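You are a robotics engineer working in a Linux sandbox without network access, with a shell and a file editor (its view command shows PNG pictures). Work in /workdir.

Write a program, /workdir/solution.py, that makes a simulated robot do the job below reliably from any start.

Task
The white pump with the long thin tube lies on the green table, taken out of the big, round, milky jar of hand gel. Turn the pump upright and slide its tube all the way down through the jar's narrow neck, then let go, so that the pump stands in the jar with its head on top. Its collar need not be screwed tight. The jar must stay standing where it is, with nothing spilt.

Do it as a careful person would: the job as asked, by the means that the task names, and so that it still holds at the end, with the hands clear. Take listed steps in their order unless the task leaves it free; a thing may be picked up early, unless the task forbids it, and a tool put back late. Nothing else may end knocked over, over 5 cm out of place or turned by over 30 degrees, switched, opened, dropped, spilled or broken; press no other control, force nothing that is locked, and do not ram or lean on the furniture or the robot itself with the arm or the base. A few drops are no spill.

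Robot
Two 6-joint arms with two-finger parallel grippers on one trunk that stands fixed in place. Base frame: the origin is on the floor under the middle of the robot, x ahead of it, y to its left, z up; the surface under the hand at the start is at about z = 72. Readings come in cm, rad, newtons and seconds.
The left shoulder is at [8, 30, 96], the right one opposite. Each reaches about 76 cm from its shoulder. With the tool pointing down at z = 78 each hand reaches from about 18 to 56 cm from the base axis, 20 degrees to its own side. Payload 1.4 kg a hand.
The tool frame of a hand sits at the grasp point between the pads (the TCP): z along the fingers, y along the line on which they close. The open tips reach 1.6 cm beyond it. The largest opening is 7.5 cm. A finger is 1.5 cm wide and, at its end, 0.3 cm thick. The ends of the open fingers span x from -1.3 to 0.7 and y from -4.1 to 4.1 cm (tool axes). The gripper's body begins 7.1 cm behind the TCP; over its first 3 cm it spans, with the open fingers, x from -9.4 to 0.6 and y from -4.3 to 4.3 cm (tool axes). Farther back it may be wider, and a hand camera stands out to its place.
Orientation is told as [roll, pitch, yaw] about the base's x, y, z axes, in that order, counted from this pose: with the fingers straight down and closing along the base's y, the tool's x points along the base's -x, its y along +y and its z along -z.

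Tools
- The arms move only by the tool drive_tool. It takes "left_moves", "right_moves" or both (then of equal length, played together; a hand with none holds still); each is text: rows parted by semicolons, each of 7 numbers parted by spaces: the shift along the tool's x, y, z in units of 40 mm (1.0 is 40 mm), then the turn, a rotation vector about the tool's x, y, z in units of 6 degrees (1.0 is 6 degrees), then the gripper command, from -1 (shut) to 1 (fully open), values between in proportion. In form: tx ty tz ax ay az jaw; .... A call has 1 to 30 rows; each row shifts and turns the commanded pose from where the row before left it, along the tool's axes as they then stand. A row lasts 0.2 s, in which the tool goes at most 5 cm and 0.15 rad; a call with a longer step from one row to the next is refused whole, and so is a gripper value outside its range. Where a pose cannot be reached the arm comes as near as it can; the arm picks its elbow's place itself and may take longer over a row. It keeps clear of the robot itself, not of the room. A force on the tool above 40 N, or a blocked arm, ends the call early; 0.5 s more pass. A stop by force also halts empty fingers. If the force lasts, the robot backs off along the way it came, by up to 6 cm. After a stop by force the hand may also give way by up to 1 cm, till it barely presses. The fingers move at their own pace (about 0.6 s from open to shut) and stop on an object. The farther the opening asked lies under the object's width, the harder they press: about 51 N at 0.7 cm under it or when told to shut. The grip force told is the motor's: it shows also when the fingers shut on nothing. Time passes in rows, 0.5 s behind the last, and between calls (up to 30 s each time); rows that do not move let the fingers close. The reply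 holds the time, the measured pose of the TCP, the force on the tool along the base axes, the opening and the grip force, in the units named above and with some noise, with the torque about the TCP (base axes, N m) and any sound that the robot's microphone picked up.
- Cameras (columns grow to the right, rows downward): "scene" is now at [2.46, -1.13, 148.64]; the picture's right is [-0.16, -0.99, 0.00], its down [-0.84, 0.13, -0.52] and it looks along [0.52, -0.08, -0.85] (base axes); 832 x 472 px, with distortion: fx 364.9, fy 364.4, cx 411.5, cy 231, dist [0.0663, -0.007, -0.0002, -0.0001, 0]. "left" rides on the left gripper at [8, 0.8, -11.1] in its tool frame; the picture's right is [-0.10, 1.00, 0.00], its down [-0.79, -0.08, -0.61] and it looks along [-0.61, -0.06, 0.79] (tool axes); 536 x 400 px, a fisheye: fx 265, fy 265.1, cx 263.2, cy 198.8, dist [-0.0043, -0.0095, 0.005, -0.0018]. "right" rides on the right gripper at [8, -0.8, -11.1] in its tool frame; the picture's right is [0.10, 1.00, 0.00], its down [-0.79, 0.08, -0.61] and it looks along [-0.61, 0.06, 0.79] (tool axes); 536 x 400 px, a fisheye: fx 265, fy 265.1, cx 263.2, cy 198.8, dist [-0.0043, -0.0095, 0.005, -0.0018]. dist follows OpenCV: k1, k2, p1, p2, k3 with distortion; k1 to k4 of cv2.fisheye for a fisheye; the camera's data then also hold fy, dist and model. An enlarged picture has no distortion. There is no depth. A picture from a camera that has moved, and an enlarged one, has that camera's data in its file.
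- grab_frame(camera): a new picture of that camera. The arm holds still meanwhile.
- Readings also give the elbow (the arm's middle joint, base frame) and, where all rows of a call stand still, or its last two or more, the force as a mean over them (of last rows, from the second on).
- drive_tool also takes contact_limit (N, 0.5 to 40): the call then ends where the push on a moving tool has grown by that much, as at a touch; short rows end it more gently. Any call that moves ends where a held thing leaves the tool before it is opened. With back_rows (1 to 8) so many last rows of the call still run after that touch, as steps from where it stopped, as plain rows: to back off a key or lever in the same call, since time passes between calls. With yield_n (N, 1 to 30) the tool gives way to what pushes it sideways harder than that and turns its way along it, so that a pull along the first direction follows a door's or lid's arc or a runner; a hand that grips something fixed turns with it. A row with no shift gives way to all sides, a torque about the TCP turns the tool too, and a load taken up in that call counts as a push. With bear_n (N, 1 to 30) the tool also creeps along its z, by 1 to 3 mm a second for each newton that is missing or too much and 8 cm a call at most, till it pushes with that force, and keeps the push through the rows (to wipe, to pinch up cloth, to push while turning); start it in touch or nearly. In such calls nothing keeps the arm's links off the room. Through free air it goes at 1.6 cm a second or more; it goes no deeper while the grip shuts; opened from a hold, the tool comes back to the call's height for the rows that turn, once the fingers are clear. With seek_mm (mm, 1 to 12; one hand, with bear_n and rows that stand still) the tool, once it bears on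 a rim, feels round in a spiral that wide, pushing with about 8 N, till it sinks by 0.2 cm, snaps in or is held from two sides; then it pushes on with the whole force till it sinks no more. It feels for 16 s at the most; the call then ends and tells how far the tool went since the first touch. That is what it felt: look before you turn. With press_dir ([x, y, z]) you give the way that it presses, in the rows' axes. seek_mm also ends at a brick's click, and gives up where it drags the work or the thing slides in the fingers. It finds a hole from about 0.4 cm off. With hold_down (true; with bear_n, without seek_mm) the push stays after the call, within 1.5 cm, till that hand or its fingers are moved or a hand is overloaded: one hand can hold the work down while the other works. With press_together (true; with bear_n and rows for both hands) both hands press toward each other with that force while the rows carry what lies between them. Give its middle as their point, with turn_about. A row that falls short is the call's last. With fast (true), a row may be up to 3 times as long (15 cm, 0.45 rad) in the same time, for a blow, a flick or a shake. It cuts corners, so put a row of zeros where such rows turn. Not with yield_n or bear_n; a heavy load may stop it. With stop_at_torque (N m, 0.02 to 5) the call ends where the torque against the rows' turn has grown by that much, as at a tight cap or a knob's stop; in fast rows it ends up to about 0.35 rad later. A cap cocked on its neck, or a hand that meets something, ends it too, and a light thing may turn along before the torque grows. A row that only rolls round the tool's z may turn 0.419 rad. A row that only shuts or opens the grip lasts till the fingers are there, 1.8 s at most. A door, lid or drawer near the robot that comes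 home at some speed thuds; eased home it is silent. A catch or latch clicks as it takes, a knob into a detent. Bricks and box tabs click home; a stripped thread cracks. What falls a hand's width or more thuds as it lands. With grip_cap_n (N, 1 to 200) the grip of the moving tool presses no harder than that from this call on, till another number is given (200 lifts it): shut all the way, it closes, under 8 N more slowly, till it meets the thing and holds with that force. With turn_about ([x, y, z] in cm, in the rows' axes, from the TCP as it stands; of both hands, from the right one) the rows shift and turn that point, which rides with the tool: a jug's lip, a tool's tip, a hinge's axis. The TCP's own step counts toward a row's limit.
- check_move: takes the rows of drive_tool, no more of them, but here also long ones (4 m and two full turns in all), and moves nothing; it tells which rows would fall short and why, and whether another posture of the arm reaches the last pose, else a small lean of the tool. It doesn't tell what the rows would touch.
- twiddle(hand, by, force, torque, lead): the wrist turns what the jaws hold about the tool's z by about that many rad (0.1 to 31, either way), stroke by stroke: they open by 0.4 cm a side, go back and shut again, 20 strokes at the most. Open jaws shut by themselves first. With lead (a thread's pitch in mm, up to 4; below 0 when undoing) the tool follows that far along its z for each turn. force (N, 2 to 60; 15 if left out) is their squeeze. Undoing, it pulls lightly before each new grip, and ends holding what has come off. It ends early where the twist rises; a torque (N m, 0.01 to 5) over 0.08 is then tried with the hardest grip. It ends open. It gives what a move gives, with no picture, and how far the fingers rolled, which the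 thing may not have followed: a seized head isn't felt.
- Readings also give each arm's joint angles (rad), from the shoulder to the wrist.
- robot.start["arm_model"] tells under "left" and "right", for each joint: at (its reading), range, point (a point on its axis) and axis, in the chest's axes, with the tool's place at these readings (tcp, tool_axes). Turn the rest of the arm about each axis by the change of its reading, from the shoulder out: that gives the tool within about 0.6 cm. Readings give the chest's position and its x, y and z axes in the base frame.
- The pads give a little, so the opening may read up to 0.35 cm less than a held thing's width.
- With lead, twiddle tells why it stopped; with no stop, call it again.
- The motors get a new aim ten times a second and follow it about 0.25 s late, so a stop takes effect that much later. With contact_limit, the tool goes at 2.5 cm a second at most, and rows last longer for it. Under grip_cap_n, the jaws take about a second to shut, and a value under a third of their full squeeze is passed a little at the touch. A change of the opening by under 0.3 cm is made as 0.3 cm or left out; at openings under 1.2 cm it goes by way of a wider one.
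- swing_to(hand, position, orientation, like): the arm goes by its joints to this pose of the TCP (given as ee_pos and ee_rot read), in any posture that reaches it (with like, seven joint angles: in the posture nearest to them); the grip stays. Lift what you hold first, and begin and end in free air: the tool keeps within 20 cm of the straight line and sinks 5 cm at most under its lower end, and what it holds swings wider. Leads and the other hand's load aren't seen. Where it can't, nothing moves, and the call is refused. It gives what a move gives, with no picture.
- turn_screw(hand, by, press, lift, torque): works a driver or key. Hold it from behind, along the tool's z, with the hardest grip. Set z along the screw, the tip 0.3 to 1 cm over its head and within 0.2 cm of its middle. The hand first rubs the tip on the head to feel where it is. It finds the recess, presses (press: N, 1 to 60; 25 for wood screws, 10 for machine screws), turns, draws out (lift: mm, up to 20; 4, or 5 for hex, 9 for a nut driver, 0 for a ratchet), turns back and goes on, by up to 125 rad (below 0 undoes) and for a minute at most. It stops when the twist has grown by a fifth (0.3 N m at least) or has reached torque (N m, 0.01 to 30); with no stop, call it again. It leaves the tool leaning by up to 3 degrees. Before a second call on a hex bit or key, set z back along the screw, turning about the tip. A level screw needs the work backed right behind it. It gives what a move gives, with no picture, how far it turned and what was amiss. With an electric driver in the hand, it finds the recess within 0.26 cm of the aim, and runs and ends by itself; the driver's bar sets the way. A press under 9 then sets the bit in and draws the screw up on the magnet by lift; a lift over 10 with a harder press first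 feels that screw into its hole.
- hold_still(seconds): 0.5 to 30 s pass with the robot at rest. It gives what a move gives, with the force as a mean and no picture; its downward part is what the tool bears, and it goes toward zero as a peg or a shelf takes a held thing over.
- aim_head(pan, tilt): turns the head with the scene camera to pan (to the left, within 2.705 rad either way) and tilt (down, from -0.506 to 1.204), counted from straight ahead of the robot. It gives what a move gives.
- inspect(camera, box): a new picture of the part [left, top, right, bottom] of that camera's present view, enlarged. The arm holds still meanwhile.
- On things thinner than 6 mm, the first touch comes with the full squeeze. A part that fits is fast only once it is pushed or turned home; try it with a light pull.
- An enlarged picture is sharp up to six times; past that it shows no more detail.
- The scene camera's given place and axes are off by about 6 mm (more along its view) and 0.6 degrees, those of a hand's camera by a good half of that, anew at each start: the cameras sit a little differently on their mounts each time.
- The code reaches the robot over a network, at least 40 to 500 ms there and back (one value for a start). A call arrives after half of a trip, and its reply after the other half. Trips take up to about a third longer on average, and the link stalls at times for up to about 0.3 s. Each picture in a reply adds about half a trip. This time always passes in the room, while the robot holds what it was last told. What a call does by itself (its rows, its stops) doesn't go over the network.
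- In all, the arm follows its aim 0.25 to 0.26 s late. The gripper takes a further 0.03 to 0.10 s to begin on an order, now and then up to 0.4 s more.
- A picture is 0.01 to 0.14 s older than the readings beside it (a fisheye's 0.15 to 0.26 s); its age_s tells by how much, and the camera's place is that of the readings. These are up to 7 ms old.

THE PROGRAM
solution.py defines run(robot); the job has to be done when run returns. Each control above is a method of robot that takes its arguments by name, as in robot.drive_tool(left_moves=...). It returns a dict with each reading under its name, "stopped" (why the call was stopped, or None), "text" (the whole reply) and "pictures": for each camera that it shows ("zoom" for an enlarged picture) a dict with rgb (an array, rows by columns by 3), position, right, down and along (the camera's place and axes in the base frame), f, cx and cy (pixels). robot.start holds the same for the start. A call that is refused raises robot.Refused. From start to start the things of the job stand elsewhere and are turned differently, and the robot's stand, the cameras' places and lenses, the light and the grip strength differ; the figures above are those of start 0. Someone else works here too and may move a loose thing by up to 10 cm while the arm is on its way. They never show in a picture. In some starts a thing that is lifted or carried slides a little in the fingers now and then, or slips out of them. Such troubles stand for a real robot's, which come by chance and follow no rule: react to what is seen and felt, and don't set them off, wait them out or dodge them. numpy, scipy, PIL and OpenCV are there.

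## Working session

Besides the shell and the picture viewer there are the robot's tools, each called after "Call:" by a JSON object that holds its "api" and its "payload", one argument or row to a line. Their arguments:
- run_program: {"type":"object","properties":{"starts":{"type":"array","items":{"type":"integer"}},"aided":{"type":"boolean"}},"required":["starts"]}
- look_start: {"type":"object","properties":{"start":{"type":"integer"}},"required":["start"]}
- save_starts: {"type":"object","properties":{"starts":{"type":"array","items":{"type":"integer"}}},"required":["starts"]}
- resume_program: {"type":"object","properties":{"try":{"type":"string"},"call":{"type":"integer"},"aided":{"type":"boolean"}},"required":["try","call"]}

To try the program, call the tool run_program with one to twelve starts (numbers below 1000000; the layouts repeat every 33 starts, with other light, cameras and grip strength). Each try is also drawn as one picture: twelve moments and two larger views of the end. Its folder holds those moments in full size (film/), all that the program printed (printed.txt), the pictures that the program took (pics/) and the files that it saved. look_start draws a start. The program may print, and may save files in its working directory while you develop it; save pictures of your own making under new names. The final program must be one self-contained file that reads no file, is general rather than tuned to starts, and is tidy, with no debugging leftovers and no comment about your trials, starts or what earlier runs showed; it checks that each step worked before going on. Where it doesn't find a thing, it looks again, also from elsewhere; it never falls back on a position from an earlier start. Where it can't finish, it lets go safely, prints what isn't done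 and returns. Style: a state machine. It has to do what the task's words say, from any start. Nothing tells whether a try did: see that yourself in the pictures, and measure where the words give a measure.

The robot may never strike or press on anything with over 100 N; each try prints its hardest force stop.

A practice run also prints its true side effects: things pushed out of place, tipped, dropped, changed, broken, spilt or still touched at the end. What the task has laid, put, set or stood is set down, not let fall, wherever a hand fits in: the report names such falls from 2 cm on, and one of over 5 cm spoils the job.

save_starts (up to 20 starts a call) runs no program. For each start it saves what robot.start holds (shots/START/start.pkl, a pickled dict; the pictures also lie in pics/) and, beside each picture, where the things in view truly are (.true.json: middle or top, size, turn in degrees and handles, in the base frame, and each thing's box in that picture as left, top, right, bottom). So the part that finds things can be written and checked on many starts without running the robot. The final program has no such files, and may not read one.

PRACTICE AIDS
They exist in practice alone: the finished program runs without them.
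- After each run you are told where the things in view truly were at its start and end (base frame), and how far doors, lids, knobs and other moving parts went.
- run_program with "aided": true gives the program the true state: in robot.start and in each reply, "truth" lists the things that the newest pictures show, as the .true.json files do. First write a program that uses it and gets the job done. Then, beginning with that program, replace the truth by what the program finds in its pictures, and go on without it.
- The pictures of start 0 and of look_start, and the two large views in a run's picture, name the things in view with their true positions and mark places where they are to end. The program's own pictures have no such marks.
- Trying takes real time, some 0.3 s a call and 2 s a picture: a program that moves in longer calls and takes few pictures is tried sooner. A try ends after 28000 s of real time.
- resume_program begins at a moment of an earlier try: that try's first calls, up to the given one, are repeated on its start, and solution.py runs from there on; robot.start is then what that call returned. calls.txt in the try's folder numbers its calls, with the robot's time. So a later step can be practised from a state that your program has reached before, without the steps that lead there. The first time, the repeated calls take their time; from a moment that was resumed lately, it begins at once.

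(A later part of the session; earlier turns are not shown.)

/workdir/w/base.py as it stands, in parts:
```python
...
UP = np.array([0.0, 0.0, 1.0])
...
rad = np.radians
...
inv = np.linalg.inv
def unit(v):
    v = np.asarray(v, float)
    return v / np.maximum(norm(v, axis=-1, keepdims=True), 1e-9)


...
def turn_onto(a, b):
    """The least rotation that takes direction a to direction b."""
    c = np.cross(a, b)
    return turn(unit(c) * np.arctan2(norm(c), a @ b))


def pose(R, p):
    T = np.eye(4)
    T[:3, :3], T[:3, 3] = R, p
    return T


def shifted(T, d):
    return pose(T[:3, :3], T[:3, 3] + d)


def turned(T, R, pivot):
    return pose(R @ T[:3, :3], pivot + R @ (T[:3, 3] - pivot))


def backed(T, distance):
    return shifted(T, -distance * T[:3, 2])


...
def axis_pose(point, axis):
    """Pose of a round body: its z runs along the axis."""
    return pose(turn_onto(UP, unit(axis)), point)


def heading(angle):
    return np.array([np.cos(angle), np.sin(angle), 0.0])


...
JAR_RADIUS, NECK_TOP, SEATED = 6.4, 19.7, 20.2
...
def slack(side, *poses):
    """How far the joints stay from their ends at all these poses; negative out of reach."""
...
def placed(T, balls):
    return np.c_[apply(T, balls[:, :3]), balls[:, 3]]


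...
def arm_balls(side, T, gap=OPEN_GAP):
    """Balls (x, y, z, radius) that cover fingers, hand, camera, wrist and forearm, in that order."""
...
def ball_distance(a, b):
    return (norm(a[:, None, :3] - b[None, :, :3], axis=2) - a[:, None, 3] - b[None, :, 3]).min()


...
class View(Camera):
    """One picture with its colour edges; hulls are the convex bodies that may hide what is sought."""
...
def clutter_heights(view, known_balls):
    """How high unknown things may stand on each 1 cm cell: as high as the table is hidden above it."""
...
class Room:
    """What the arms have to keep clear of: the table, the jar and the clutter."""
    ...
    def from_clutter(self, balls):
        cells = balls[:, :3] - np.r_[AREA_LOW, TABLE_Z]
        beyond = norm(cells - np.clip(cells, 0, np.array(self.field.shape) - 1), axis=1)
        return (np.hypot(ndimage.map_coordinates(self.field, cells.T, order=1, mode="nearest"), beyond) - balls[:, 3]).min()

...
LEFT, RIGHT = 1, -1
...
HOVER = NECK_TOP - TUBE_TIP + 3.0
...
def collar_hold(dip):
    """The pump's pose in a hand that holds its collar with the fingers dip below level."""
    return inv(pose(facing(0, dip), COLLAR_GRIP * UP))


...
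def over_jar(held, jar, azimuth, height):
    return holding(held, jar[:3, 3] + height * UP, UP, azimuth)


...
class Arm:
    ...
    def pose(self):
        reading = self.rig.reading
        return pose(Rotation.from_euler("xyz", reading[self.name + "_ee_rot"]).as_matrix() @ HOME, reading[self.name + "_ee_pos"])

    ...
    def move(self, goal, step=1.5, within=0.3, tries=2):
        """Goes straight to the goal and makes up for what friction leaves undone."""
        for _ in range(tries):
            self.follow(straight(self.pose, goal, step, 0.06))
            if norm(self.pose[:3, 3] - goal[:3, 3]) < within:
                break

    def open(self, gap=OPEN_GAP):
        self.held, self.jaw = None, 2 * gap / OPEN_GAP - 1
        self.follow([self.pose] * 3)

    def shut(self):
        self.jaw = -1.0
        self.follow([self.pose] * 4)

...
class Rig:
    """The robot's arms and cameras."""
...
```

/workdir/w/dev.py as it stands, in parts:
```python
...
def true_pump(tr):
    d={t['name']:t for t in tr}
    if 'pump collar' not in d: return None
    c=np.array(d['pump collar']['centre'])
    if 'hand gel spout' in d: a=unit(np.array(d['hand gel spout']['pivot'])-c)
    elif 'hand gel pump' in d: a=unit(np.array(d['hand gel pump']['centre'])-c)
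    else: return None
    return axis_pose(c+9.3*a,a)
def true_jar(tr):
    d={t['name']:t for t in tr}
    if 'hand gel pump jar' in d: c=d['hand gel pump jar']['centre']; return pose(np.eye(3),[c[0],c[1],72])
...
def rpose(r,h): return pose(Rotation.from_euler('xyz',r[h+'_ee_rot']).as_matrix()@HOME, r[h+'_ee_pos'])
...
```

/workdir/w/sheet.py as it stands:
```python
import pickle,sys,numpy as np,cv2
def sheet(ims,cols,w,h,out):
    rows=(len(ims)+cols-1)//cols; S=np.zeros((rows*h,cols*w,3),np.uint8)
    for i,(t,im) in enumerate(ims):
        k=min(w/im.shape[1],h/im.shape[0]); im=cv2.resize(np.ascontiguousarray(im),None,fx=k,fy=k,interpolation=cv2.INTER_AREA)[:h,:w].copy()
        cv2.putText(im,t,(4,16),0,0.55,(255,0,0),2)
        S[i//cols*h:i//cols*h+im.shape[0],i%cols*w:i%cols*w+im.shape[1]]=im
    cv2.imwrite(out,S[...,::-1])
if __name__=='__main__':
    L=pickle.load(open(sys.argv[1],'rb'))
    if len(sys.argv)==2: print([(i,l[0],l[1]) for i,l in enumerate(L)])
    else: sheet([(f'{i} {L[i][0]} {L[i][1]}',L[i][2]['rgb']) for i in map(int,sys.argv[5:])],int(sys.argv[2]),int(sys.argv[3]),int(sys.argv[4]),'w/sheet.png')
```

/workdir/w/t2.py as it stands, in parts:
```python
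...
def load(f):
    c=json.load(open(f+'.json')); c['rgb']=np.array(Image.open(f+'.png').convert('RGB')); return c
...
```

View /workdir/w/o1.png

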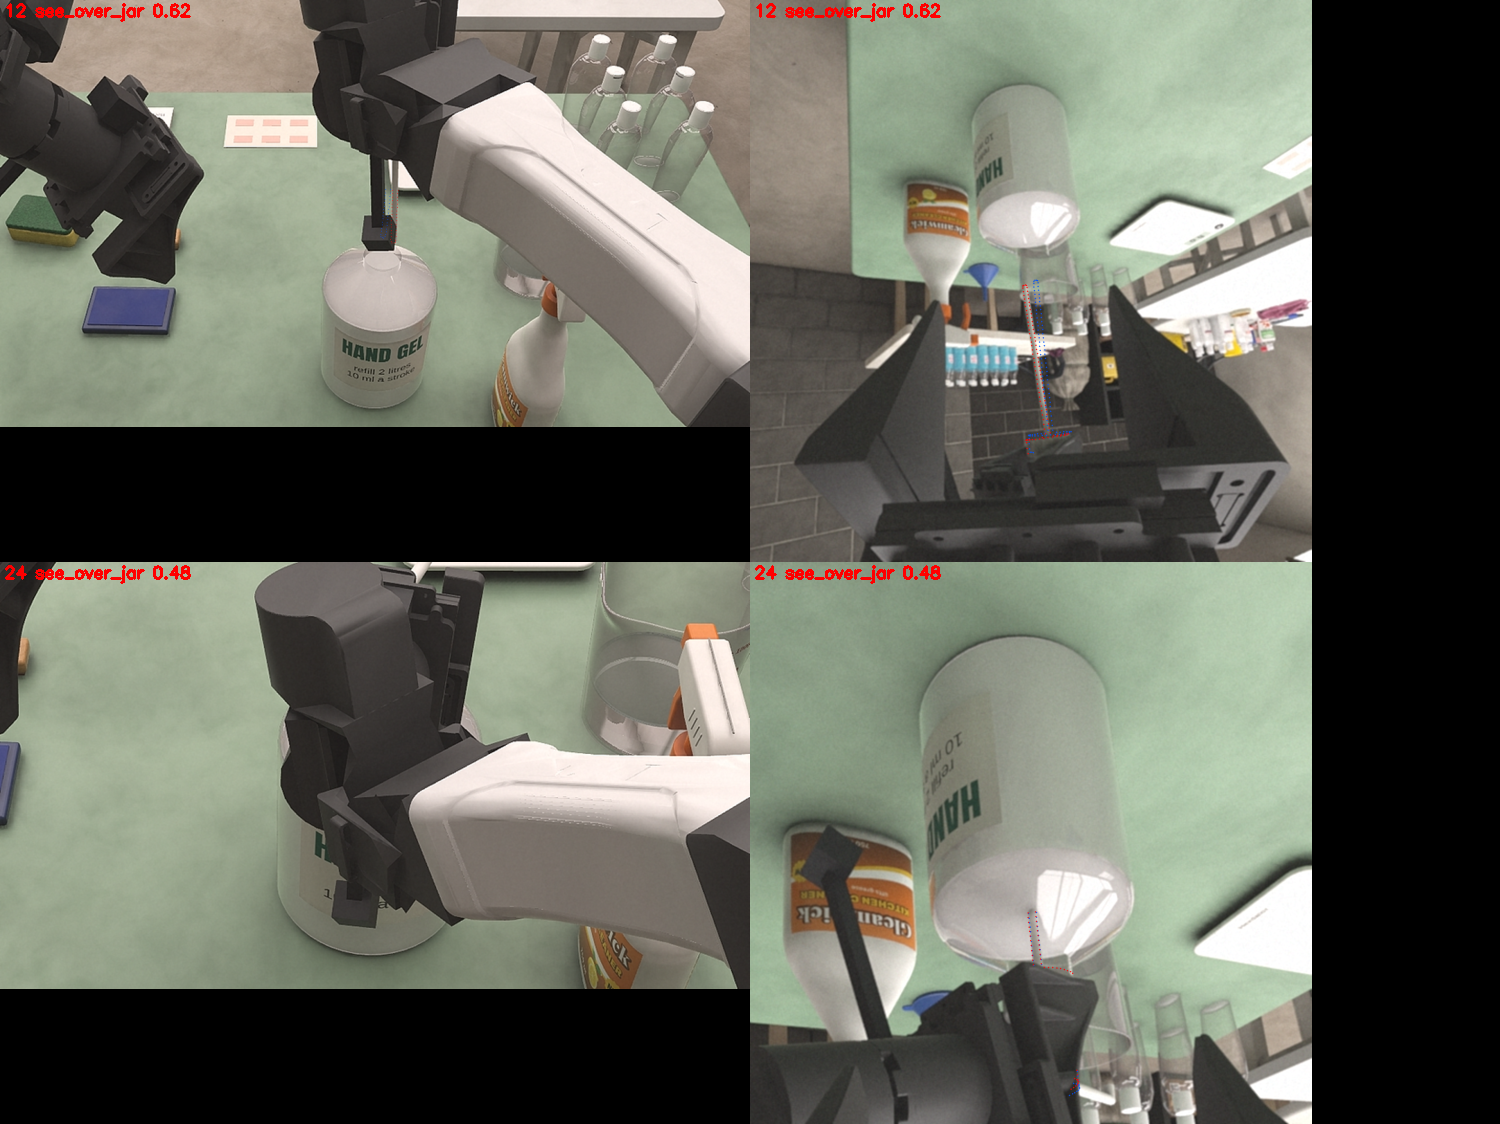

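```bash
cd /workdir && python3 - <<'EOF'
import json,glob
for s in (6,16):
    f=glob.glob(f'shots/{s}/pics/*scene*.true.json')[0]
    d=json.load(open(f))
    d=d if isinstance(d,list) else d.get('things',d)
    for t in d:
        if 'spray' in t['name'] or 'jug' in t['name'] or 'pump' in t['name']: print(s,t)
EOF
cat w/t5.py; ls runs/007_start6/pics | head
```

```text
6 {'name': 'pump collar', 'centre': [60.4, 11.7, 75.9], 'size': [4.7, 4.7, 19.4], 'yaw': 78.0, 'tilt': 100, 'foot_top_z': [71.6, 80.2], 'box': [318, 159, 360, 203]}
6 {'name': 'hand gel pump jar', 'centre': [43.5, -1.6, 81.8], 'size': [12.8, 12.8, 19.7], 'yaw': 138.0, 'tilt': 0, 'foot_top_z': [72.0, 91.7], 'box': [365, 183, 420, 259]}
6 {'name': 'measuring jug', 'centre': [40.3, -33.2, 79.2], 'size': [17.3, 12.0, 14.5], 'yaw': -105.0, 'tilt': 0, 'foot_top_z': [72.0, 86.5], 'handles': [[38.2, -41.0, 80.0]], 'box': [490, 183, 567, 251]}
6 {'name': 'spray bottle', 'centre': [28.3, -11.3, 85.5], 'size': [11.1, 5.8, 27.0], 'yaw': 135.0, 'tilt': 0, 'foot_top_z': [72.0, 99.0], 'box': [423, 213, 473, 307]}
6 {'name': 'hand gel pump', 'centre': [71.7, 18.4, 73.7], 'handles': [[72.7, 19.0, 73.5]], 'moves': 'slides', 'axis': [-0.85, -0.5, 0.17], 'now': -0.0, 'shut_open': [0.0, 2.5], 'box': [315, 155, 324, 165]}
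16 {'name': 'pump collar', 'centre': [59.4, 16.0, 75.9], 'size': [4.7, 4.7, 19.4], 'yaw': 122.0, 'tilt': 100, 'foot_top_z': [71.6, 80.2], 'box': [296, 282, 361, 298]}
16 {'name': 'hand gel pump jar', 'centre': [60.5, -6.3, 81.8], 'size': [12.8, 12.8, 19.7], 'yaw': -85.0, 'tilt': 0, 'foot_top_z': [72.0, 91.7], 'box': [380, 239, 426, 303]}
16 {'name': 'spray bottle', 'centre': [53.0, -23.0, 85.5], 'size': [11.1, 5.8, 27.0], 'yaw': 180.0, 'tilt': 0, 'foot_top_z': [72.0, 99.0], 'box': [450, 225, 482, 316]}
16 {'name': 'spray bottle trigger', 'centre': [56.7, -23.0, 94.5], 'handles': [[57.3, -23.0, 94.0]], 'moves': 'turns', 'axis': [0.0, 1.0, 0.0], 'pivot': [56.2, -23.0, 96.8], 'now': -0.0, 'shut_open': [0.0, 20.0], 'box': [464, 238, 467, 248]}
16 {'name': 'hand gel pump', 'centre': [62.7, 28.6, 73.7], 'handles': [[63.0, 29.8, 73.5]], 'moves': 'slides', 'axis': [-0.25, -0.95, 0.17], 'now': -0.0, 'shut_open': [0.0, 2.5], 'box': [282, 285, 296, 295]}
16 {'name': 'measuring jug', 'centre': [77.0, -30.0, 79.2], 'size': [17.3, 12.0, 14.5], 'yaw': -60.0, 'tilt': 0, 'foot_top_z': [72.0, 86.5], 'handles': [[81.0, -37.0, 80.0]], 'box': [446, 202, 486, 255]}
exec(open('/workdir/w/dev.py').read())
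for s in map(int,sys.argv[1:]):
    st=pickle.load(open(f'shots/{s}/start.pkl','rb')); tr=json.load(open(f'shots/{s}/pics/000_scene.true.json'))['things']
    v=View(st['pictures']['scene']); J=true_jar(tr); P=true_pump(tr)
    if P is None: continue
    balls=[arm_balls(k,rpose(st,h))+[0,0,0,2] for k,h in ((1,'left'),(-1,'right'))]
    for k,h in ((1,'left'),(-1,'right')):
        ch=skeleton(k,joints_for(k,rpose(st,h)))[1]; balls.append(np.c_[np.linspace(ch[0]-8*UP,ch[1],8),np.full(8,7.5)])
    balls=np.vstack(balls+[placed(J,np.array([[0,0,h,8.5] for h in (1,5,10,15)])),placed(P,PUMP_BALLS+[0,0,0,2])])
    t=time.time(); room=Room(clutter_heights(v,balls)); t1=time.time()
    hold,az=plan_insertion([collar_hold(d) for d in rad(range(-5,41,5))],room,J,v.eye); t2=time.time()
    g=plan_pick(LEFT,P,room,J); t3=time.time(); G=tube_grasp(P,*g); held=inv(G)@P
    give,take=plan_handover(held,hold,room,J); t4=time.time()
    mount=Camera(st['pictures']['left']).moved(inv(rpose(st,'left')))
    ps=[over_jar(hold,J,az,h) for h in (SEATED,HOVER)]
    W=plan_watch(mount,room,J,v.eye,np.vstack([arm_balls(RIGHT,T) for T in ps+[take]])); t5=time.time()
    cam=apply(W,mount.eye); d=J[:3,3]+19.7*UP-cam
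    print(s,J[:2,3],'dip %.0f az %.0f sl %.2f cl %.1f'%(np.degrees(-np.arcsin(hold[2,2])),np.degrees(az),slack(RIGHT,*ps),room.from_clutter(arm_balls(RIGHT,ps[0]))),'| pick',g[0],np.degrees(g[1:3]),'%.2f sl %.2f jar %.1f'%(g[3],slack(LEFT,G),room.from_jar(arm_balls(LEFT,G),J)),'| ho',(give@held)[:3,3],(give@held)[:2,2],'az %.0f %.0f'%(np.degrees(bearing(give[:3,2])),np.degrees(bearing(take[:3,2]))),'| watch az %.0f d %.0f z %.0f dip %.0f'%(np.degrees(bearing(d)),norm(d[:2]),cam[2],np.degrees(-np.arcsin(W[2,2]))),np.diff([t,t1,t2,t3,t4,t5]).round(1))
000_left.json
000_left.png
000_right.json
000_right.png
000_scene.json
000_scene.png
007_scene.json
007_scene.png
008_zoom.json
008_zoom.png
```

```bash
cd /workdir && cat > w/t6.py <<'EOF'
exec(open('/workdir/w/dev.py').read())
from PIL import Image
def load_pic(p):
    d=json.load(open(p+'.json')); d['rgb']=np.array(Image.open(p+'.png').convert('RGB')); return d
def bottle(s):
    tr=json.load(open(f'shots/{s}/pics/000_scene.true.json'))['things']
    b=[t for t in tr if t['name']=='spray bottle'][0]; c=np.array(b['centre']); a=heading(rad(b['yaw'])); c[2]=72
    B=[[*(c+k*a+h*UP),2.9] for h in np.arange(1,14,2) for k in (-1.6,0,1.6)]+[[*(c+h*UP),2.9-(h-14)*0.2] for h in np.arange(14,22)]
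    B+=[[*(c-k*a+25.5*UP),1.5] for k in np.arange(-2.5,5.6)]+[[*(c-4*a+h*UP),1.0] for h in (21,23)]
    return np.array(B),true_jar(tr),true_pump(tr)
if __name__=='__main__':
  for run in sys.argv[1:]:
    s=int(run.split('start')[1]); B,J,P=bottle(s)
    L=pickle.load(open(f'runs/{run}/log.pkl','rb')); st=L[0]['reading']
    v=View(load_pic(sorted(glob.glob(f'runs/{run}/pics/*scene.png'))[1][:-4]))
    balls=[arm_balls(k,rpose(st,h))+[0,0,0,2] for k,h in ((1,'left'),(-1,'right'))]
    Je=L[1]['jar']
    room=Room(clutter_heights(v,np.vstack(balls+[placed(Je,np.array([[0,0,h,7.5] for h in (1,5,10,15)]))])))
    print(run,J[:2,3])
    for dip in (10,20,30,40):
        out=''
        for az in range(30,121,10):
            h=collar_hold(rad(dip)); ps=[over_jar(h,J,rad(az),z) for z in (SEATED-1,SEATED+9,HOVER+1)]; ps.append(backed(ps[0],5))
            sl=slack(RIGHT,*ps)
            if slack(RIGHT,ps[0])<0: out+='%20s'%'-'; continue
            b=np.vstack([arm_balls(RIGHT,T) for T in ps[::3]]); be=b.copy(); be[:,:3]+=Je[:3,3]-J[:3,3]
            out+='  %3d:%5.2f %4.1f/%4.1f'%(az,sl,room.from_clutter(be),ball_distance(b,B))
        print(dip,out)
EOF
python3 w/t6.py 007_start{6,16,22,21}
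```

```text
007_start6 [43.5 -1.6]
10    30: 0.38 -4.5/-4.9   40: 0.37 -4.5/-4.4   50: 0.40 -4.5/-4.4   60: 0.48 -4.5/-4.3   70: 0.59 -3.8/-2.2   80: 0.41 -2.0/-0.7   90: 0.23 -0.8/ 1.5  100: 0.14  0.3/ 5.3  110:-1.00  1.9/ 7.2                   -
20    30: 0.52 -3.8/-3.9   40: 0.51 -3.8/-2.1   50: 0.54 -3.7/-2.1   60: 0.62 -2.9/-1.8   70: 0.72 -1.9/-0.4   80: 0.53 -0.8/ 1.8   90: 0.39  0.0/ 4.4  100: 0.10  1.1/ 5.8  110:-1.00  2.6/ 7.3                   -
30    30: 0.71 -2.1/-3.2   40: 0.70 -2.1/-1.4   50: 0.73 -2.1/-1.4   60: 0.80 -2.1/ 0.3   70: 0.75 -0.9/ 2.4   80: 0.57  0.4/ 3.5   90: 0.26  1.2/ 4.8  100:-1.00  2.1/ 5.8  110:-1.00  3.2/ 7.1  120:-1.00  3.6/ 6.6
40    30: 0.61 -2.1/-2.0   40: 0.62 -2.1/-1.9   50: 0.59 -2.1/-0.7   60: 0.52 -2.1/ 0.6   70: 0.39 -1.9/ 3.1   80: 0.17  0.6/ 5.0   90:-1.00  2.0/ 5.6  100:-1.00  2.9/ 6.3  110:-1.00  3.6/ 7.3  120:-1.00  4.0/ 8.5
007_start16 [60.5 -6.3]
10    30: 0.61 -0.7/ 3.9   40: 0.65 -3.4/ 1.2   50: 0.74 -4.5/-2.0   60: 0.64 -4.5/-3.9   70: 0.44 -4.5/-4.3   80:-1.00 -4.5/-4.9   90:-1.00 -4.2/-3.4                   -                   -                   -
20    30: 0.82 -0.5/ 4.2   40: 0.76 -2.5/ 1.9   50: 0.63 -3.8/-0.7   60: 0.35 -3.8/-3.4   70:-1.00 -3.8/-2.4   80:-1.00 -3.8/-1.8   90:-1.00 -2.9/-1.5                   -                   -                   -
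30    30: 0.17  0.4/ 4.9   40:-1.00 -2.1/ 2.9   50:-1.00 -2.1/ 0.4   60:-1.00 -2.1/-2.8   70:-1.00 -2.1/-1.8   80:-1.00 -2.1/-1.6                   -                   -                   -                   -
40    30:-1.00  0.3/ 5.5   40:-1.00 -2.1/ 2.7   50:-1.00 -2.1/ 0.2   60:-1.00 -2.1/-1.7   70:-1.00 -2.1/-0.9   80:-1.00 -2.1/-1.2                   -                   -                   -                   -
007_start22 [42.6 -3.2]
10    30: 0.31 -4.5/-5.0   40: 0.30 -4.5/-5.0   50: 0.34 -4.5/-5.2   60: 0.43 -3.9/-2.8   70: 0.55 -2.7/-1.6   80: 0.37 -2.3/ 0.2   90: 0.21 -2.1/ 2.0  100: 0.14 -0.9/ 4.2  110:-1.00  0.5/ 6.0                   -
20    30: 0.45 -3.8/-2.4   40: 0.45 -3.8/-2.4   50: 0.48 -3.8/-2.4   60: 0.56 -2.9/-1.6   70: 0.68 -2.6/-0.4   80: 0.50 -1.8/ 1.6   90: 0.37 -1.1/ 3.0  100: 0.07  0.2/ 4.5  110:-1.00  1.0/ 5.9                   -
30    30: 0.65 -2.6/-2.2   40: 0.64 -2.7/-1.2   50: 0.67 -2.7/-1.2   60: 0.75 -2.7/ 0.4   70: 0.75 -1.6/ 0.8   80: 0.56 -1.1/ 2.2   90: 0.27 -0.4/ 3.2  100:-1.00  0.8/ 4.3  110:-1.00  1.4/ 5.8  120:-1.00  2.0/ 7.2
40    30: 0.64 -2.1/-1.8   40: 0.64 -2.1/-1.7   50: 0.61 -2.1/-1.7   60: 0.53 -2.1/ 0.2   70: 0.41 -2.1/ 2.7   80: 0.22 -1.1/ 3.5   90:-1.00  0.7/ 3.9  100:-1.00  1.6/ 4.7  110:-1.00  1.8/ 5.8  120:-1.00  2.2/ 7.1
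007_start21 [ 46.2 -11.4]
10    30: 0.26 -3.5/-1.5   40: 0.31 -2.7/-0.2   50: 0.40 -2.5/ 0.6   60: 0.53 -2.3/ 2.1   70: 0.33 -1.3/ 3.9   80: 0.18 -0.7/ 5.1   90: 0.15  0.1/ 6.0                   -                   -                   -
20    30: 0.41 -2.7/-2.1   40: 0.45 -2.6/-0.4   50: 0.54 -2.1/ 1.2   60: 0.65 -1.2/ 2.5   70: 0.47 -0.7/ 3.9   80: 0.35 -0.2/ 5.3   90:-0.02  0.5/ 5.9  100:-1.00  0.9/ 6.6                   -                   -
30    30: 0.60 -1.9/-0.8   40: 0.64 -2.1/ 0.2   50: 0.72 -1.6/ 1.4   60: 0.73 -0.5/ 2.3   70: 0.54 -0.2/ 3.7   80: 0.23  0.3/ 5.3   90:-1.00  0.7/ 6.0  100:-1.00  0.9/ 6.4  110:-1.00  1.3/ 7.0                   -
40    30: 0.65 -2.1/ 1.2   40: 0.61 -0.5/ 1.8   50: 0.53 -0.2/ 2.3   60: 0.41  0.3/ 2.9   70: 0.21  0.3/ 3.8   80:-0.19  0.6/ 5.1   90:-1.00  0.8/ 6.2  100:-1.00  0.9/ 6.4  110:-1.00  1.2/ 6.6                   -
```

```bash
cd /workdir && python3 w/sheet.py runs/005_start0/log.pkl | tr -d "'" | cut -c1-2500
```

```text
[(0, survey, scene), (1, pre, left), (2, pre, scene), (3, pre_z, scene), (4, at, left), (5, grip, left), (6, grip, scene), (7, grip_z, scene), (8, held, left), (9, held, scene), (10, held_z, scene), (11, hpre, right), (12, hpre, scene), (13, hpre_z, scene), (14, hat, right), (15, hat, scene), (16, hat_z, scene), (17, rheld, right), (18, rheld, scene), (19, rheld_z, scene), (20, above, scene), (21, above_z, scene), (22, above, left), (23, above_z, left), (24, above, right), (25, z14, scene), (26, z14_z, scene), (27, z14, left), (28, z14_z, left), (29, z14, right), (30, z7, scene), (31, z7_z, scene), (32, z7, left), (33, z7_z, left), (34, z7, right), (35, z4, scene), (36, z4_z, scene), (37, z4, left), (38, z4_z, left), (39, z4, right), (40, seat, scene), (41, seat_z, scene), (42, seat, left), (43, seat_z,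 left), (44, seat, right), (45, end, scene), (46, end_z, scene), (47, end, left), (48, end_z, left), (49, end, right), (50, end_z, right)]
```

```bash
cd /workdir && python3 w/sheet.py runs/005_start0/log.pkl 2 700 520 24 34 39 44
```

```text
(no output)
```

View /workdir/w/sheet.png

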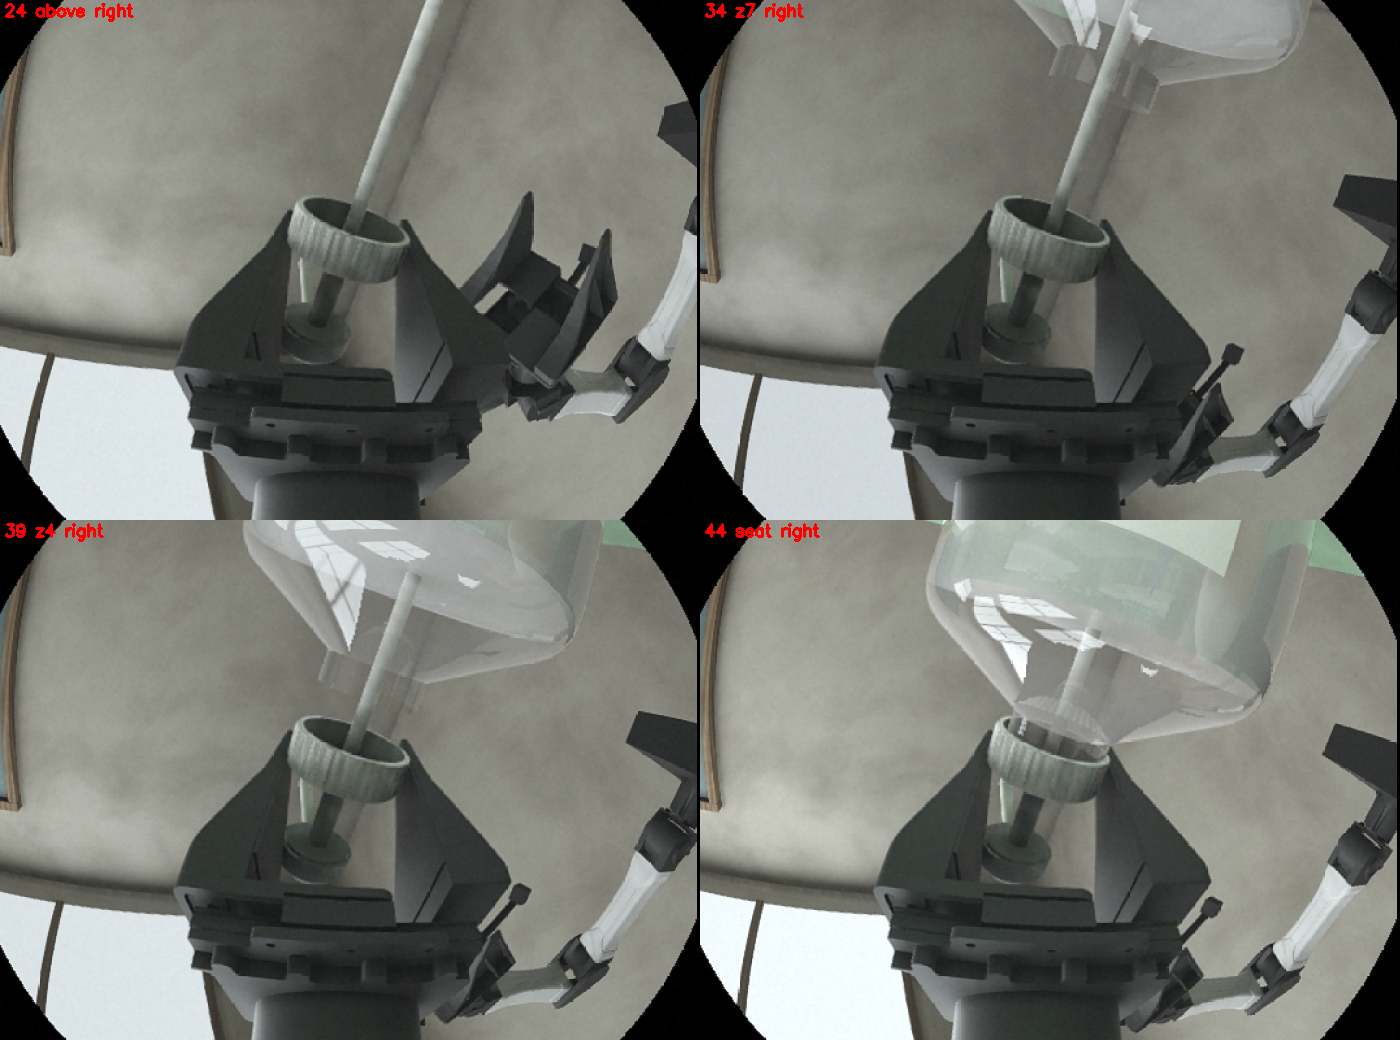

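```bash
cd /workdir && cat > w/exp_head.py <<'EOF'
import pickle
np.set_printoptions(precision=2, suppress=True, linewidth=170)
def truth(robot):
    d={}
    for c in ('scene','left'): d.update({t['name']:t for t in robot.grab_frame(camera=c)['truth']})
    c=np.array(d['pump collar']['centre'])
    a=unit(np.array(d['hand gel spout']['pivot'] if 'hand gel spout' in d else d['hand gel pump']['centre'])-c)
    j=np.array(d['hand gel pump jar']['centre'])*[1,1,0]+72*UP
    return axis_pose(c+9.3*a,a),j
def resumed(robot):
    st=dict(robot.start); st['pictures']={c:robot.grab_frame(camera=c)['pictures'][c] for c in ('left','right','scene')}
    robot.start=st
    return Rig(robot)
def extra(r): return [l[:260] for l in r['text'].split('\n') if not l.startswith(('time_s','left_','right_','chest','head pan')) and 'joints allow' not in l]
EOF
cat w/base.py w/exp_head.py - > solution.py <<'EOF'
def run(robot):
    rig=resumed(robot); a=rig.right; a.jaw=-1
    for off in ((0.35,0),(0,0.35),(-0.3,-0.2),(0.05,0.0)):
        P,j=truth(robot)
        a.move(shifted(a.pose,[0,0,j[2]+22.0-P[2,3]]),tries=2)
        P,j=truth(robot)
        g=turned(a.pose,turn_onto(P[:3,2],UP),P[:3,3])
        a.move(shifted(g,j+[*off,21.6]-P[:3,3]),within=0.08,tries=4)
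        P,j=truth(robot); print('before',P[:3,3]-j,P[:2,2],'jar',j[:2],a.pose[:3,3],rig.reading['time_s'])
        rig.reading=r=robot.drive_tool(right_moves='0 0 0 0 0 0 -1;0 0 0 0 0 0 -1',bear_n=6,seek_mm=5,press_dir=(-a.pose[2,:3]).tolist())
        P,j=truth(robot); print(' after',P[:3,3]-j,P[:2,2],'jar',j[:2],a.pose[:3,3],r['time_s'],r['right_contact_force'],r['stopped'],extra(r))
EOF
```

```text
(no output)
```

Call:
{"api": "resume_program", "payload": {
  "try": "runs/007_start21",
  "call": 57,
  "aided": true
}}

```text
start 21: the program ran to its end; ended at 175 s after 63 calls; force stops 0; side effects: gel jar/cap is still touched; picture: runs/010_start21/film.png
truly, at the start (base frame, cm): pump collar middle [60.3, 11.6, 75.9], turned 78.0 degrees; hand gel pump jar middle [46.2, -11.4, 81.8], turned 38.0 degrees; measuring jug middle [40.3, -33.2, 79.2], turned -105.0 degrees; sixth empty oval bottle press disc middle [42.4, -52.3, 88.2], turned to 0.0 degrees (shut 0.0, open 22.0); white cap middle [42.4, -52.3, 86.8], turned 65.0 degrees; spray bottle middle [28.3, -11.3, 85.5], turned 135.0 degrees; empty oval bottle middle [42.4, -52.3, 79.7], turned 65.0 degrees; funnel middle [20.5, -43.1, 76.4], turned 165.0 degrees; fourth empty oval bottle press disc middle [48.4, -58.3, 88.2], turned to 0.0 degrees (shut 0.0, open 22.0); white cap middle [48.4, -58.3, 86.8], turned 51.0 degrees; white cap middle [35.4, -59.4, 86.8], turned 58.0 degrees; empty oval bottle middle [48.4, -58.3, 79.7], turned 51.0 degrees; empty oval bottle middle [35.4, -59.4, 79.7], turned 58.0 degrees; kitchen scale middle [66.5, -43.8, 72.9], turned 45.0 degrees; hand gel spout middle [69.3, 22.2, 72.8], turned to -0.0 degrees (shut -180.0, open 180.0);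 white cap middle [41.4, -65.4, 86.8], turned 44.0 degrees
truly, at the end (base frame, cm): pump collar middle [46.3, -10.2, 83.8], turned 155.0 degrees; hand gel pump jar middle [46.2, -10.7, 81.8], turned 35.0 degrees; hand gel pump middle [46.5, -11.4, 97.0], slid to -0.0 (shut 0.0, open 2.5); hand gel spout middle [48.5, -7.2, 97.6], turned to -0.0 degrees (shut -180.0, open 180.0); spray bottle trigger middle [30.9, -13.9, 94.5], turned to -0.0 degrees (shut 0.0, open 20.0); spray bottle middle [28.3, -11.3, 85.5], turned 135.0 degrees; measuring jug middle [40.3, -33.2, 79.2], turned -105.0 degrees; blue ink pad middle [73.7, 11.2, 72.6], turned 134.0 degrees; rubber stamp middle [81.3, 0.7, 75.9], turned 45.0 degrees; kitchen scale middle [66.5, -43.8, 72.9], turned 45.0 degrees; empty oval bottle middle [42.4, -52.3, 79.7], turned 65.0 degrees; funnel middle [20.5, -43.1, 76.4], turned 165.0 degrees
truly, parts that move: sixth empty oval bottle press disc turns from 0 (shut) to 22 (open) degrees: 0 at the start, 0 to 0 on the way, 0 at the end; fourth empty oval bottle press disc turns from 0 (shut) to 22 (open) degrees: 0 at the start, 0 to 0 on the way, 0 at the end; hand gel spout turns from -180 (shut) to 180 (open) degrees: -0 at the start, -0 to -0 on the way, -0 at the end; second empty oval bottle press disc turns from 0 (shut) to 22 (open) degrees: -0 at the start, -0 to -0 on the way, -0 at the end; hand gel pump slides from 0 (shut) to 25 (open) mm: -0 at the start, -0 to -0 on the way, -0 at the end; spray bottle trigger turns from 0 (shut) to 20 (open) degrees: -0 at the start, -0 to -0 on the way, -0 at the end
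before [ 0.2 -0.1 21.4] [0. 0.] jar [ 46.2 -11.4] [ 47.04 -10.85  92.58] 83.3
 after [ 0.51  0.11 21.35] [-0.07 -0.07] jar [ 46.2 -11.4] [ 47.54 -10.89  92.39] 102.0 [-4.2, 2.6, 7.2] None ['the right tool went since the first touch: [0.03, -0.08, 0.16]']
before [ 0.3  -0.13 21.1 ] [0.   0.01] jar [ 46.2 -11.4] [ 47.06 -10.86  92.35] 108.0
 after [ 0.34 -0.28 21.09] [ 0.01 -0.05] jar [ 46.2 -11.4] [ 47.1  -10.98  92.11] 126.0 [-5.7, -1.7, 9.1] None ['the right tool went since the first touch: [0.06, -0.09, -0.01]']
before [-0.4  -0.36 21.2 ] [0.   0.01] jar [ 46.2 -11.4] [ 46.37 -11.11  92.38] 131.6
 after [-0.14 -0.12 20.6 ] [-0.13 -0.07] jar [ 46.2 -11.3] [ 46.71 -10.62  91.87] 149.8 [0.4, -0.5, -0.4] stopped in row 2 (right hand): it sank and bears again, or is held from two sides; the commanded pose is now the measured one ['the right tool went since the first touch: [0.28, 0.25, -0.49]', 'stopped in row 2 (right hand): it sank and bears again, or is held from two sides; the commanded pose is now the measured one']
before [ 0.2   0.07 21.4 ] [0.   0.01] jar [ 46.2 -11.3] [ 46.94 -10.52  92.64] 156.0
 after [ 0.24 -0.32 21.06] [ 0.01 -0.09] jar [ 46.2 -10.7] [ 47.08 -10.39  92.03] 174.9 [-7.4, 0.2, 7.9] None ['the right tool went since the first touch: [-0.02, 0.01, -0.08]']
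```

```bash
cd /workdir && cat w/base.py w/exp_head.py - > solution.py <<'EOF'
def run(robot):
    rig=resumed(robot); a=rig.right; a.jaw=-1
    for off in ((0.25,0),(0,0.3),(-0.3,-0.1),(0,-0.3),(0.45,0.1),(-0.1,0.55),(-0.7,0)):
        P,j=truth(robot)
        a.move(shifted(a.pose,[0,0,j[2]+22.6-P[2,3]]),tries=2)
        P,j=truth(robot); H=inv(a.pose)@P
        g=turned(a.pose,turn_onto(P[:3,2],UP),P[:3,3])
        for z in (22.3,22.1,21.9,21.7,21.55,21.4,21.3):
            a.move(shifted(g,j+[*off,z]-P[:3,3]),tries=1)
        P,j=truth(robot); print('before',P[:3,3]-j,P[:2,2],'rim',(P[:3,3]-1.6*P[:3,2]-j)[:2],'jar',j[:2],'model',(a.pose@H)[:3,3]-j)
        a.open(6.0); rig.reading=robot.hold_still(seconds=1)
        P,j=truth(robot); print(' after',P[:3,3]-j,P[:2,2],'jar',j[:2])
        a.move(shifted(a.pose,P[:3,3]-(a.pose@H)[:3,3]),within=0.1,tries=3)
        a.shut()
EOF
```

```text
(no output)
```

Call:
{"api": "resume_program", "payload": {
  "try": "runs/007_start21",
  "call": 57,
  "aided": true
}}

```text
start 21: the program ran to its end; ended at 195 s after 160 calls; force stops 0; side effects: gel jar/cap is still touched; gel pump is still touched; picture: runs/011_start21/film.png
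truly, at the start (base frame, cm): pump collar middle [60.3, 11.6, 75.9], turned 78.0 degrees; hand gel pump jar middle [46.2, -11.4, 81.8], turned 38.0 degrees; measuring jug middle [40.3, -33.2, 79.2], turned -105.0 degrees; sixth empty oval bottle press disc middle [42.4, -52.3, 88.2], turned to 0.0 degrees (shut 0.0, open 22.0); white cap middle [42.4, -52.3, 86.8], turned 65.0 degrees; spray bottle middle [28.3, -11.3, 85.5], turned 135.0 degrees; empty oval bottle middle [42.4, -52.3, 79.7], turned 65.0 degrees; funnel middle [20.5, -43.1, 76.4], turned 165.0 degrees; fourth empty oval bottle press disc middle [48.4, -58.3, 88.2], turned to 0.0 degrees (shut 0.0, open 22.0); white cap middle [48.4, -58.3, 86.8], turned 51.0 degrees; white cap middle [35.4, -59.4, 86.8], turned 58.0 degrees; empty oval bottle middle [48.4, -58.3, 79.7], turned 51.0 degrees; empty oval bottle middle [35.4, -59.4, 79.7], turned 58.0 degrees; kitchen scale middle [66.5, -43.8, 72.9], turned 45.0 degrees; hand gel spout middle [69.3, 22.2, 72.8], turned to -0.0 degrees (shut -180.0, open 180.0); white cap middle [41.4, -65.4, 86.8], turned 44.0 degrees
truly, at the end (base frame, cm): pump collar middle [47.6, -12.5, 84.1], turned 172.0 degrees; hand gel pump jar middle [46.2, -11.4, 81.8], turned 38.0 degrees; hand gel pump middle [44.0, -9.0, 96.4], slid to -0.0 (shut 0.0, open 2.5); hand gel spout middle [44.9, -4.5, 95.6], turned to -0.0 degrees (shut -180.0, open 180.0); spray bottle trigger middle [30.9, -13.9, 94.5], turned to -0.0 degrees (shut 0.0, open 20.0); spray bottle middle [28.3, -11.3, 85.5], turned 135.0 degrees; measuring jug middle [40.0, -33.9, 79.2], turned -103.0 degrees; blue ink pad middle [73.7, 11.2, 72.6], turned 134.0 degrees; rubber stamp middle [81.3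, 0.7, 75.9], turned 45.0 degrees; kitchen scale middle [66.5, -43.8, 72.9], turned 45.0 degrees; empty oval bottle middle [42.4, -52.3, 79.7], turned 65.0 degrees
truly, parts that move: sixth empty oval bottle press disc turns from 0 (shut) to 22 (open) degrees: 0 at the start, 0 to 0 on the way, 0 at the end; fourth empty oval bottle press disc turns from 0 (shut) to 22 (open) degrees: 0 at the start, 0 to 0 on the way, 0 at the end; hand gel spout turns from -180 (shut) to 180 (open) degrees: -0 at the start, -0 to -0 on the way, -0 at the end; hand gel pump slides from 0 (shut) to 25 (open) mm: -0 at the start, -0 to -0 on the way, -0 at the end; spray bottle trigger turns from 0 (shut) to 20 (open) degrees: -0 at the start, -0 to -0 on the way, -0 at the end
before [ 0.1  0.  21.1] [0. 0.] rim [0.1 0. ] jar [ 46.2 -11.4] model [ 0.12 -0.01 21.05]
 after [ 0.63  0.16 20.56] [0.33 0.08] jar [ 46.2 -11.4]
before [-0.03  0.37 21.6 ] [0.01 0.01] rim [-0.04  0.36] jar [ 46.2 -11.4] model [ 0.03  0.4  21.35]
 after [-0.11  0.92 20.61] [-0.04  0.35] jar [ 46.2 -11.4]
before [-0.47 -0.06 21.6 ] [-0.01  0.01] rim [-0.46 -0.09] jar [ 46.2 -11.4] model [-0.37 -0.08 21.49]
 after [-0.92 -0.18 20.61] [-0.35 -0.05] jar [ 46.2 -11.4]
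before [ 0.1 -0.3 21.1] [0. 0.] rim [ 0.1 -0.3] jar [ 46.2 -11.4] model [ 0.07 -0.28 21.26]
 after [ 0.63 -0.81 20.67] [ 0.23 -0.28] jar [ 46.2 -11.4]
before [ 0.6 -0.1 21.2] [0. 0.] rim [ 0.6 -0.1] jar [ 46.2 -11.4] model [ 0.36  0.15 21.17]
 after [ 0.54  0.12 20.47] [0.33 0.07] jar [ 46.2 -11.4]
before [-0.13  0.5  21.4 ] [0.01 0.  ] rim [-0.14  0.5 ] jar [ 46.2 -11.4] model [-0.21  0.66 21.07]
 after [-0.5   1.32 20.63] [-0.14  0.35] jar [ 46.2 -11.4]
before [-0.61  0.93 23.44] [-0.02  0.11] rim [-0.57  0.76] jar [ 46.2 -11.4] model [-0.42  0.7  23.29]
 after [-0.8   1.51 20.68] [-0.19  0.33] jar [ 46.2 -11.4]
```

```bash
cd /workdir && cat w/base.py w/exp_head.py - > solution.py <<'EOF'
def run(robot):
    rig=resumed(robot); a=rig.right; a.jaw=-1
    f=open('out.txt','w')
    for off in ((0,0),(0.15,0),(0,0.15),(-0.15,0),(0,-0.15),(0.25,0),(0,0.25),(-0.25,0),(0,-0.25),(0,0)):
        P,j=truth(robot)
        a.move(shifted(a.pose,[0,0,j[2]+23.5-P[2,3]]),tries=1)
        P,j=truth(robot); H=inv(a.pose)@P
        g=turned(a.pose,turn_onto(P[:3,2],UP),P[:3,3])
        errs=[]
        for z in (23.0,22.7,22.4,22.2,22.0,21.85,21.7,21.55):
            G=shifted(g,j+[*off,z]-P[:3,3]); a.move(G,tries=1); errs.append((a.pose-G)[:3,3])
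        P2,j=truth(robot); print(off,'before',P2[:3,3]-j,P2[:2,2],'model',(a.pose@H)[:3,3]-j,file=f)
        print('   ',' '.join('%.2f,%.2f,%.2f'%tuple(e) for e in errs),file=f); errs=[];F=[]
        for z in (21.35,21.15,20.95,20.75,20.55,20.35,20.15,19.95):
            G=shifted(g,j+[*off,z]-P[:3,3]); a.move(G,tries=1); errs.append((a.pose-G)[:3,3]); F.append(rig.reading['right_contact_force'][2])
            if errs[-1][2]>0.35: break
        P2,j=truth(robot); print('   ',' '.join('%.2f,%.2f,%.2f'%tuple(e) for e in errs),F,file=f); print('   after',P2[:3,3]-j,P2[:2,2],'model',(a.pose@H)[:3,3]-j,'jar',j[:2],file=f)
EOF
```

```text
(no output)
```

Call:
{"api": "resume_program", "payload": {
  "try": "runs/007_start21",
  "call": 57,
  "aided": true
}}

```text
start 21: the program ran to its end; ended at 216 s after 234 calls; force stops 0; side effects: gel jar/cap is still touched; picture: runs/012_start21/film.png
truly, at the start (base frame, cm): pump collar middle [60.3, 11.6, 75.9], turned 78.0 degrees; hand gel pump jar middle [46.2, -11.4, 81.8], turned 38.0 degrees; measuring jug middle [40.3, -33.2, 79.2], turned -105.0 degrees; sixth empty oval bottle press disc middle [42.4, -52.3, 88.2], turned to 0.0 degrees (shut 0.0, open 22.0); white cap middle [42.4, -52.3, 86.8], turned 65.0 degrees; spray bottle middle [28.3, -11.3, 85.5], turned 135.0 degrees; empty oval bottle middle [42.4, -52.3, 79.7], turned 65.0 degrees; funnel middle [20.5, -43.1, 76.4], turned 165.0 degrees; fourth empty oval bottle press disc middle [48.4, -58.3, 88.2], turned to 0.0 degrees (shut 0.0, open 22.0); white cap middle [48.4, -58.3, 86.8], turned 51.0 degrees; white cap middle [35.4, -59.4, 86.8], turned 58.0 degrees; empty oval bottle middle [48.4, -58.3, 79.7], turned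 51.0 degrees; empty oval bottle middle [35.4, -59.4, 79.7], turned 58.0 degrees; kitchen scale middle [66.5, -43.8, 72.9], turned 45.0 degrees; hand gel spout middle [69.3, 22.2, 72.8], turned to -0.0 degrees (shut -180.0, open 180.0); white cap middle [41.4, -65.4, 86.8], turned 44.0 degrees
truly, at the end (base frame, cm): pump collar middle [45.5, -12.4, 83.6], turned 143.0 degrees; hand gel pump jar middle [45.3, -12.4, 81.8], turned 38.0 degrees; hand gel pump middle [45.3, -12.4, 96.9], slid to -0.0 (shut 0.0, open 2.5); hand gel spout middle [48.1, -8.7, 97.2], turned to 0.0 degrees (shut -180.0, open 180.0); spray bottle trigger middle [30.9, -13.9, 94.5], turned to -0.0 degrees (shut 0.0, open 20.0); spray bottle middle [28.3, -11.3, 85.5], turned 135.0 degrees; measuring jug middle [40.3, -33.2, 79.2], turned -105.0 degrees; white cap middle [42.4, -52.3, 86.8], turned 65.0 degrees; blue ink pad middle [73.7, 11.2, 72.6], turned 134.0 degrees; rubber stamp middle [81.3, 0.7, 75.9], turned 45.0 degrees; empty oval bottle middle [42.4, -52.3, 79.7], turned 65.0 degrees; kitchen scale middle [66.5, -43.8, 72.9], turned 45.0 degrees; funnel middle [20.5, -43.1, 76.4], turned 165.0 degrees
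truly, parts that move: sixth empty oval bottle press disc turns from 0 (shut) to 22 (open) degrees: 0 at the start, 0 to 0 on the way, 0 at the end; fourth empty oval bottle press disc turns from 0 (shut) to 22 (open) degrees: 0 at the start, 0 to 0 on the way, 0 at the end; hand gel spout turns from -180 (shut) to 180 (open) degrees: -0 at the start, -0 to -0 on the way, 0 at the end; hand gel pump slides from 0 (shut) to 25 (open) mm: -0 at the start, -0 to -0 on the way, -0 at the end; spray bottle trigger turns from 0 (shut) to 20 (open) degrees: -0 at the start, -0 to -0 on the way, -0 at the end
```

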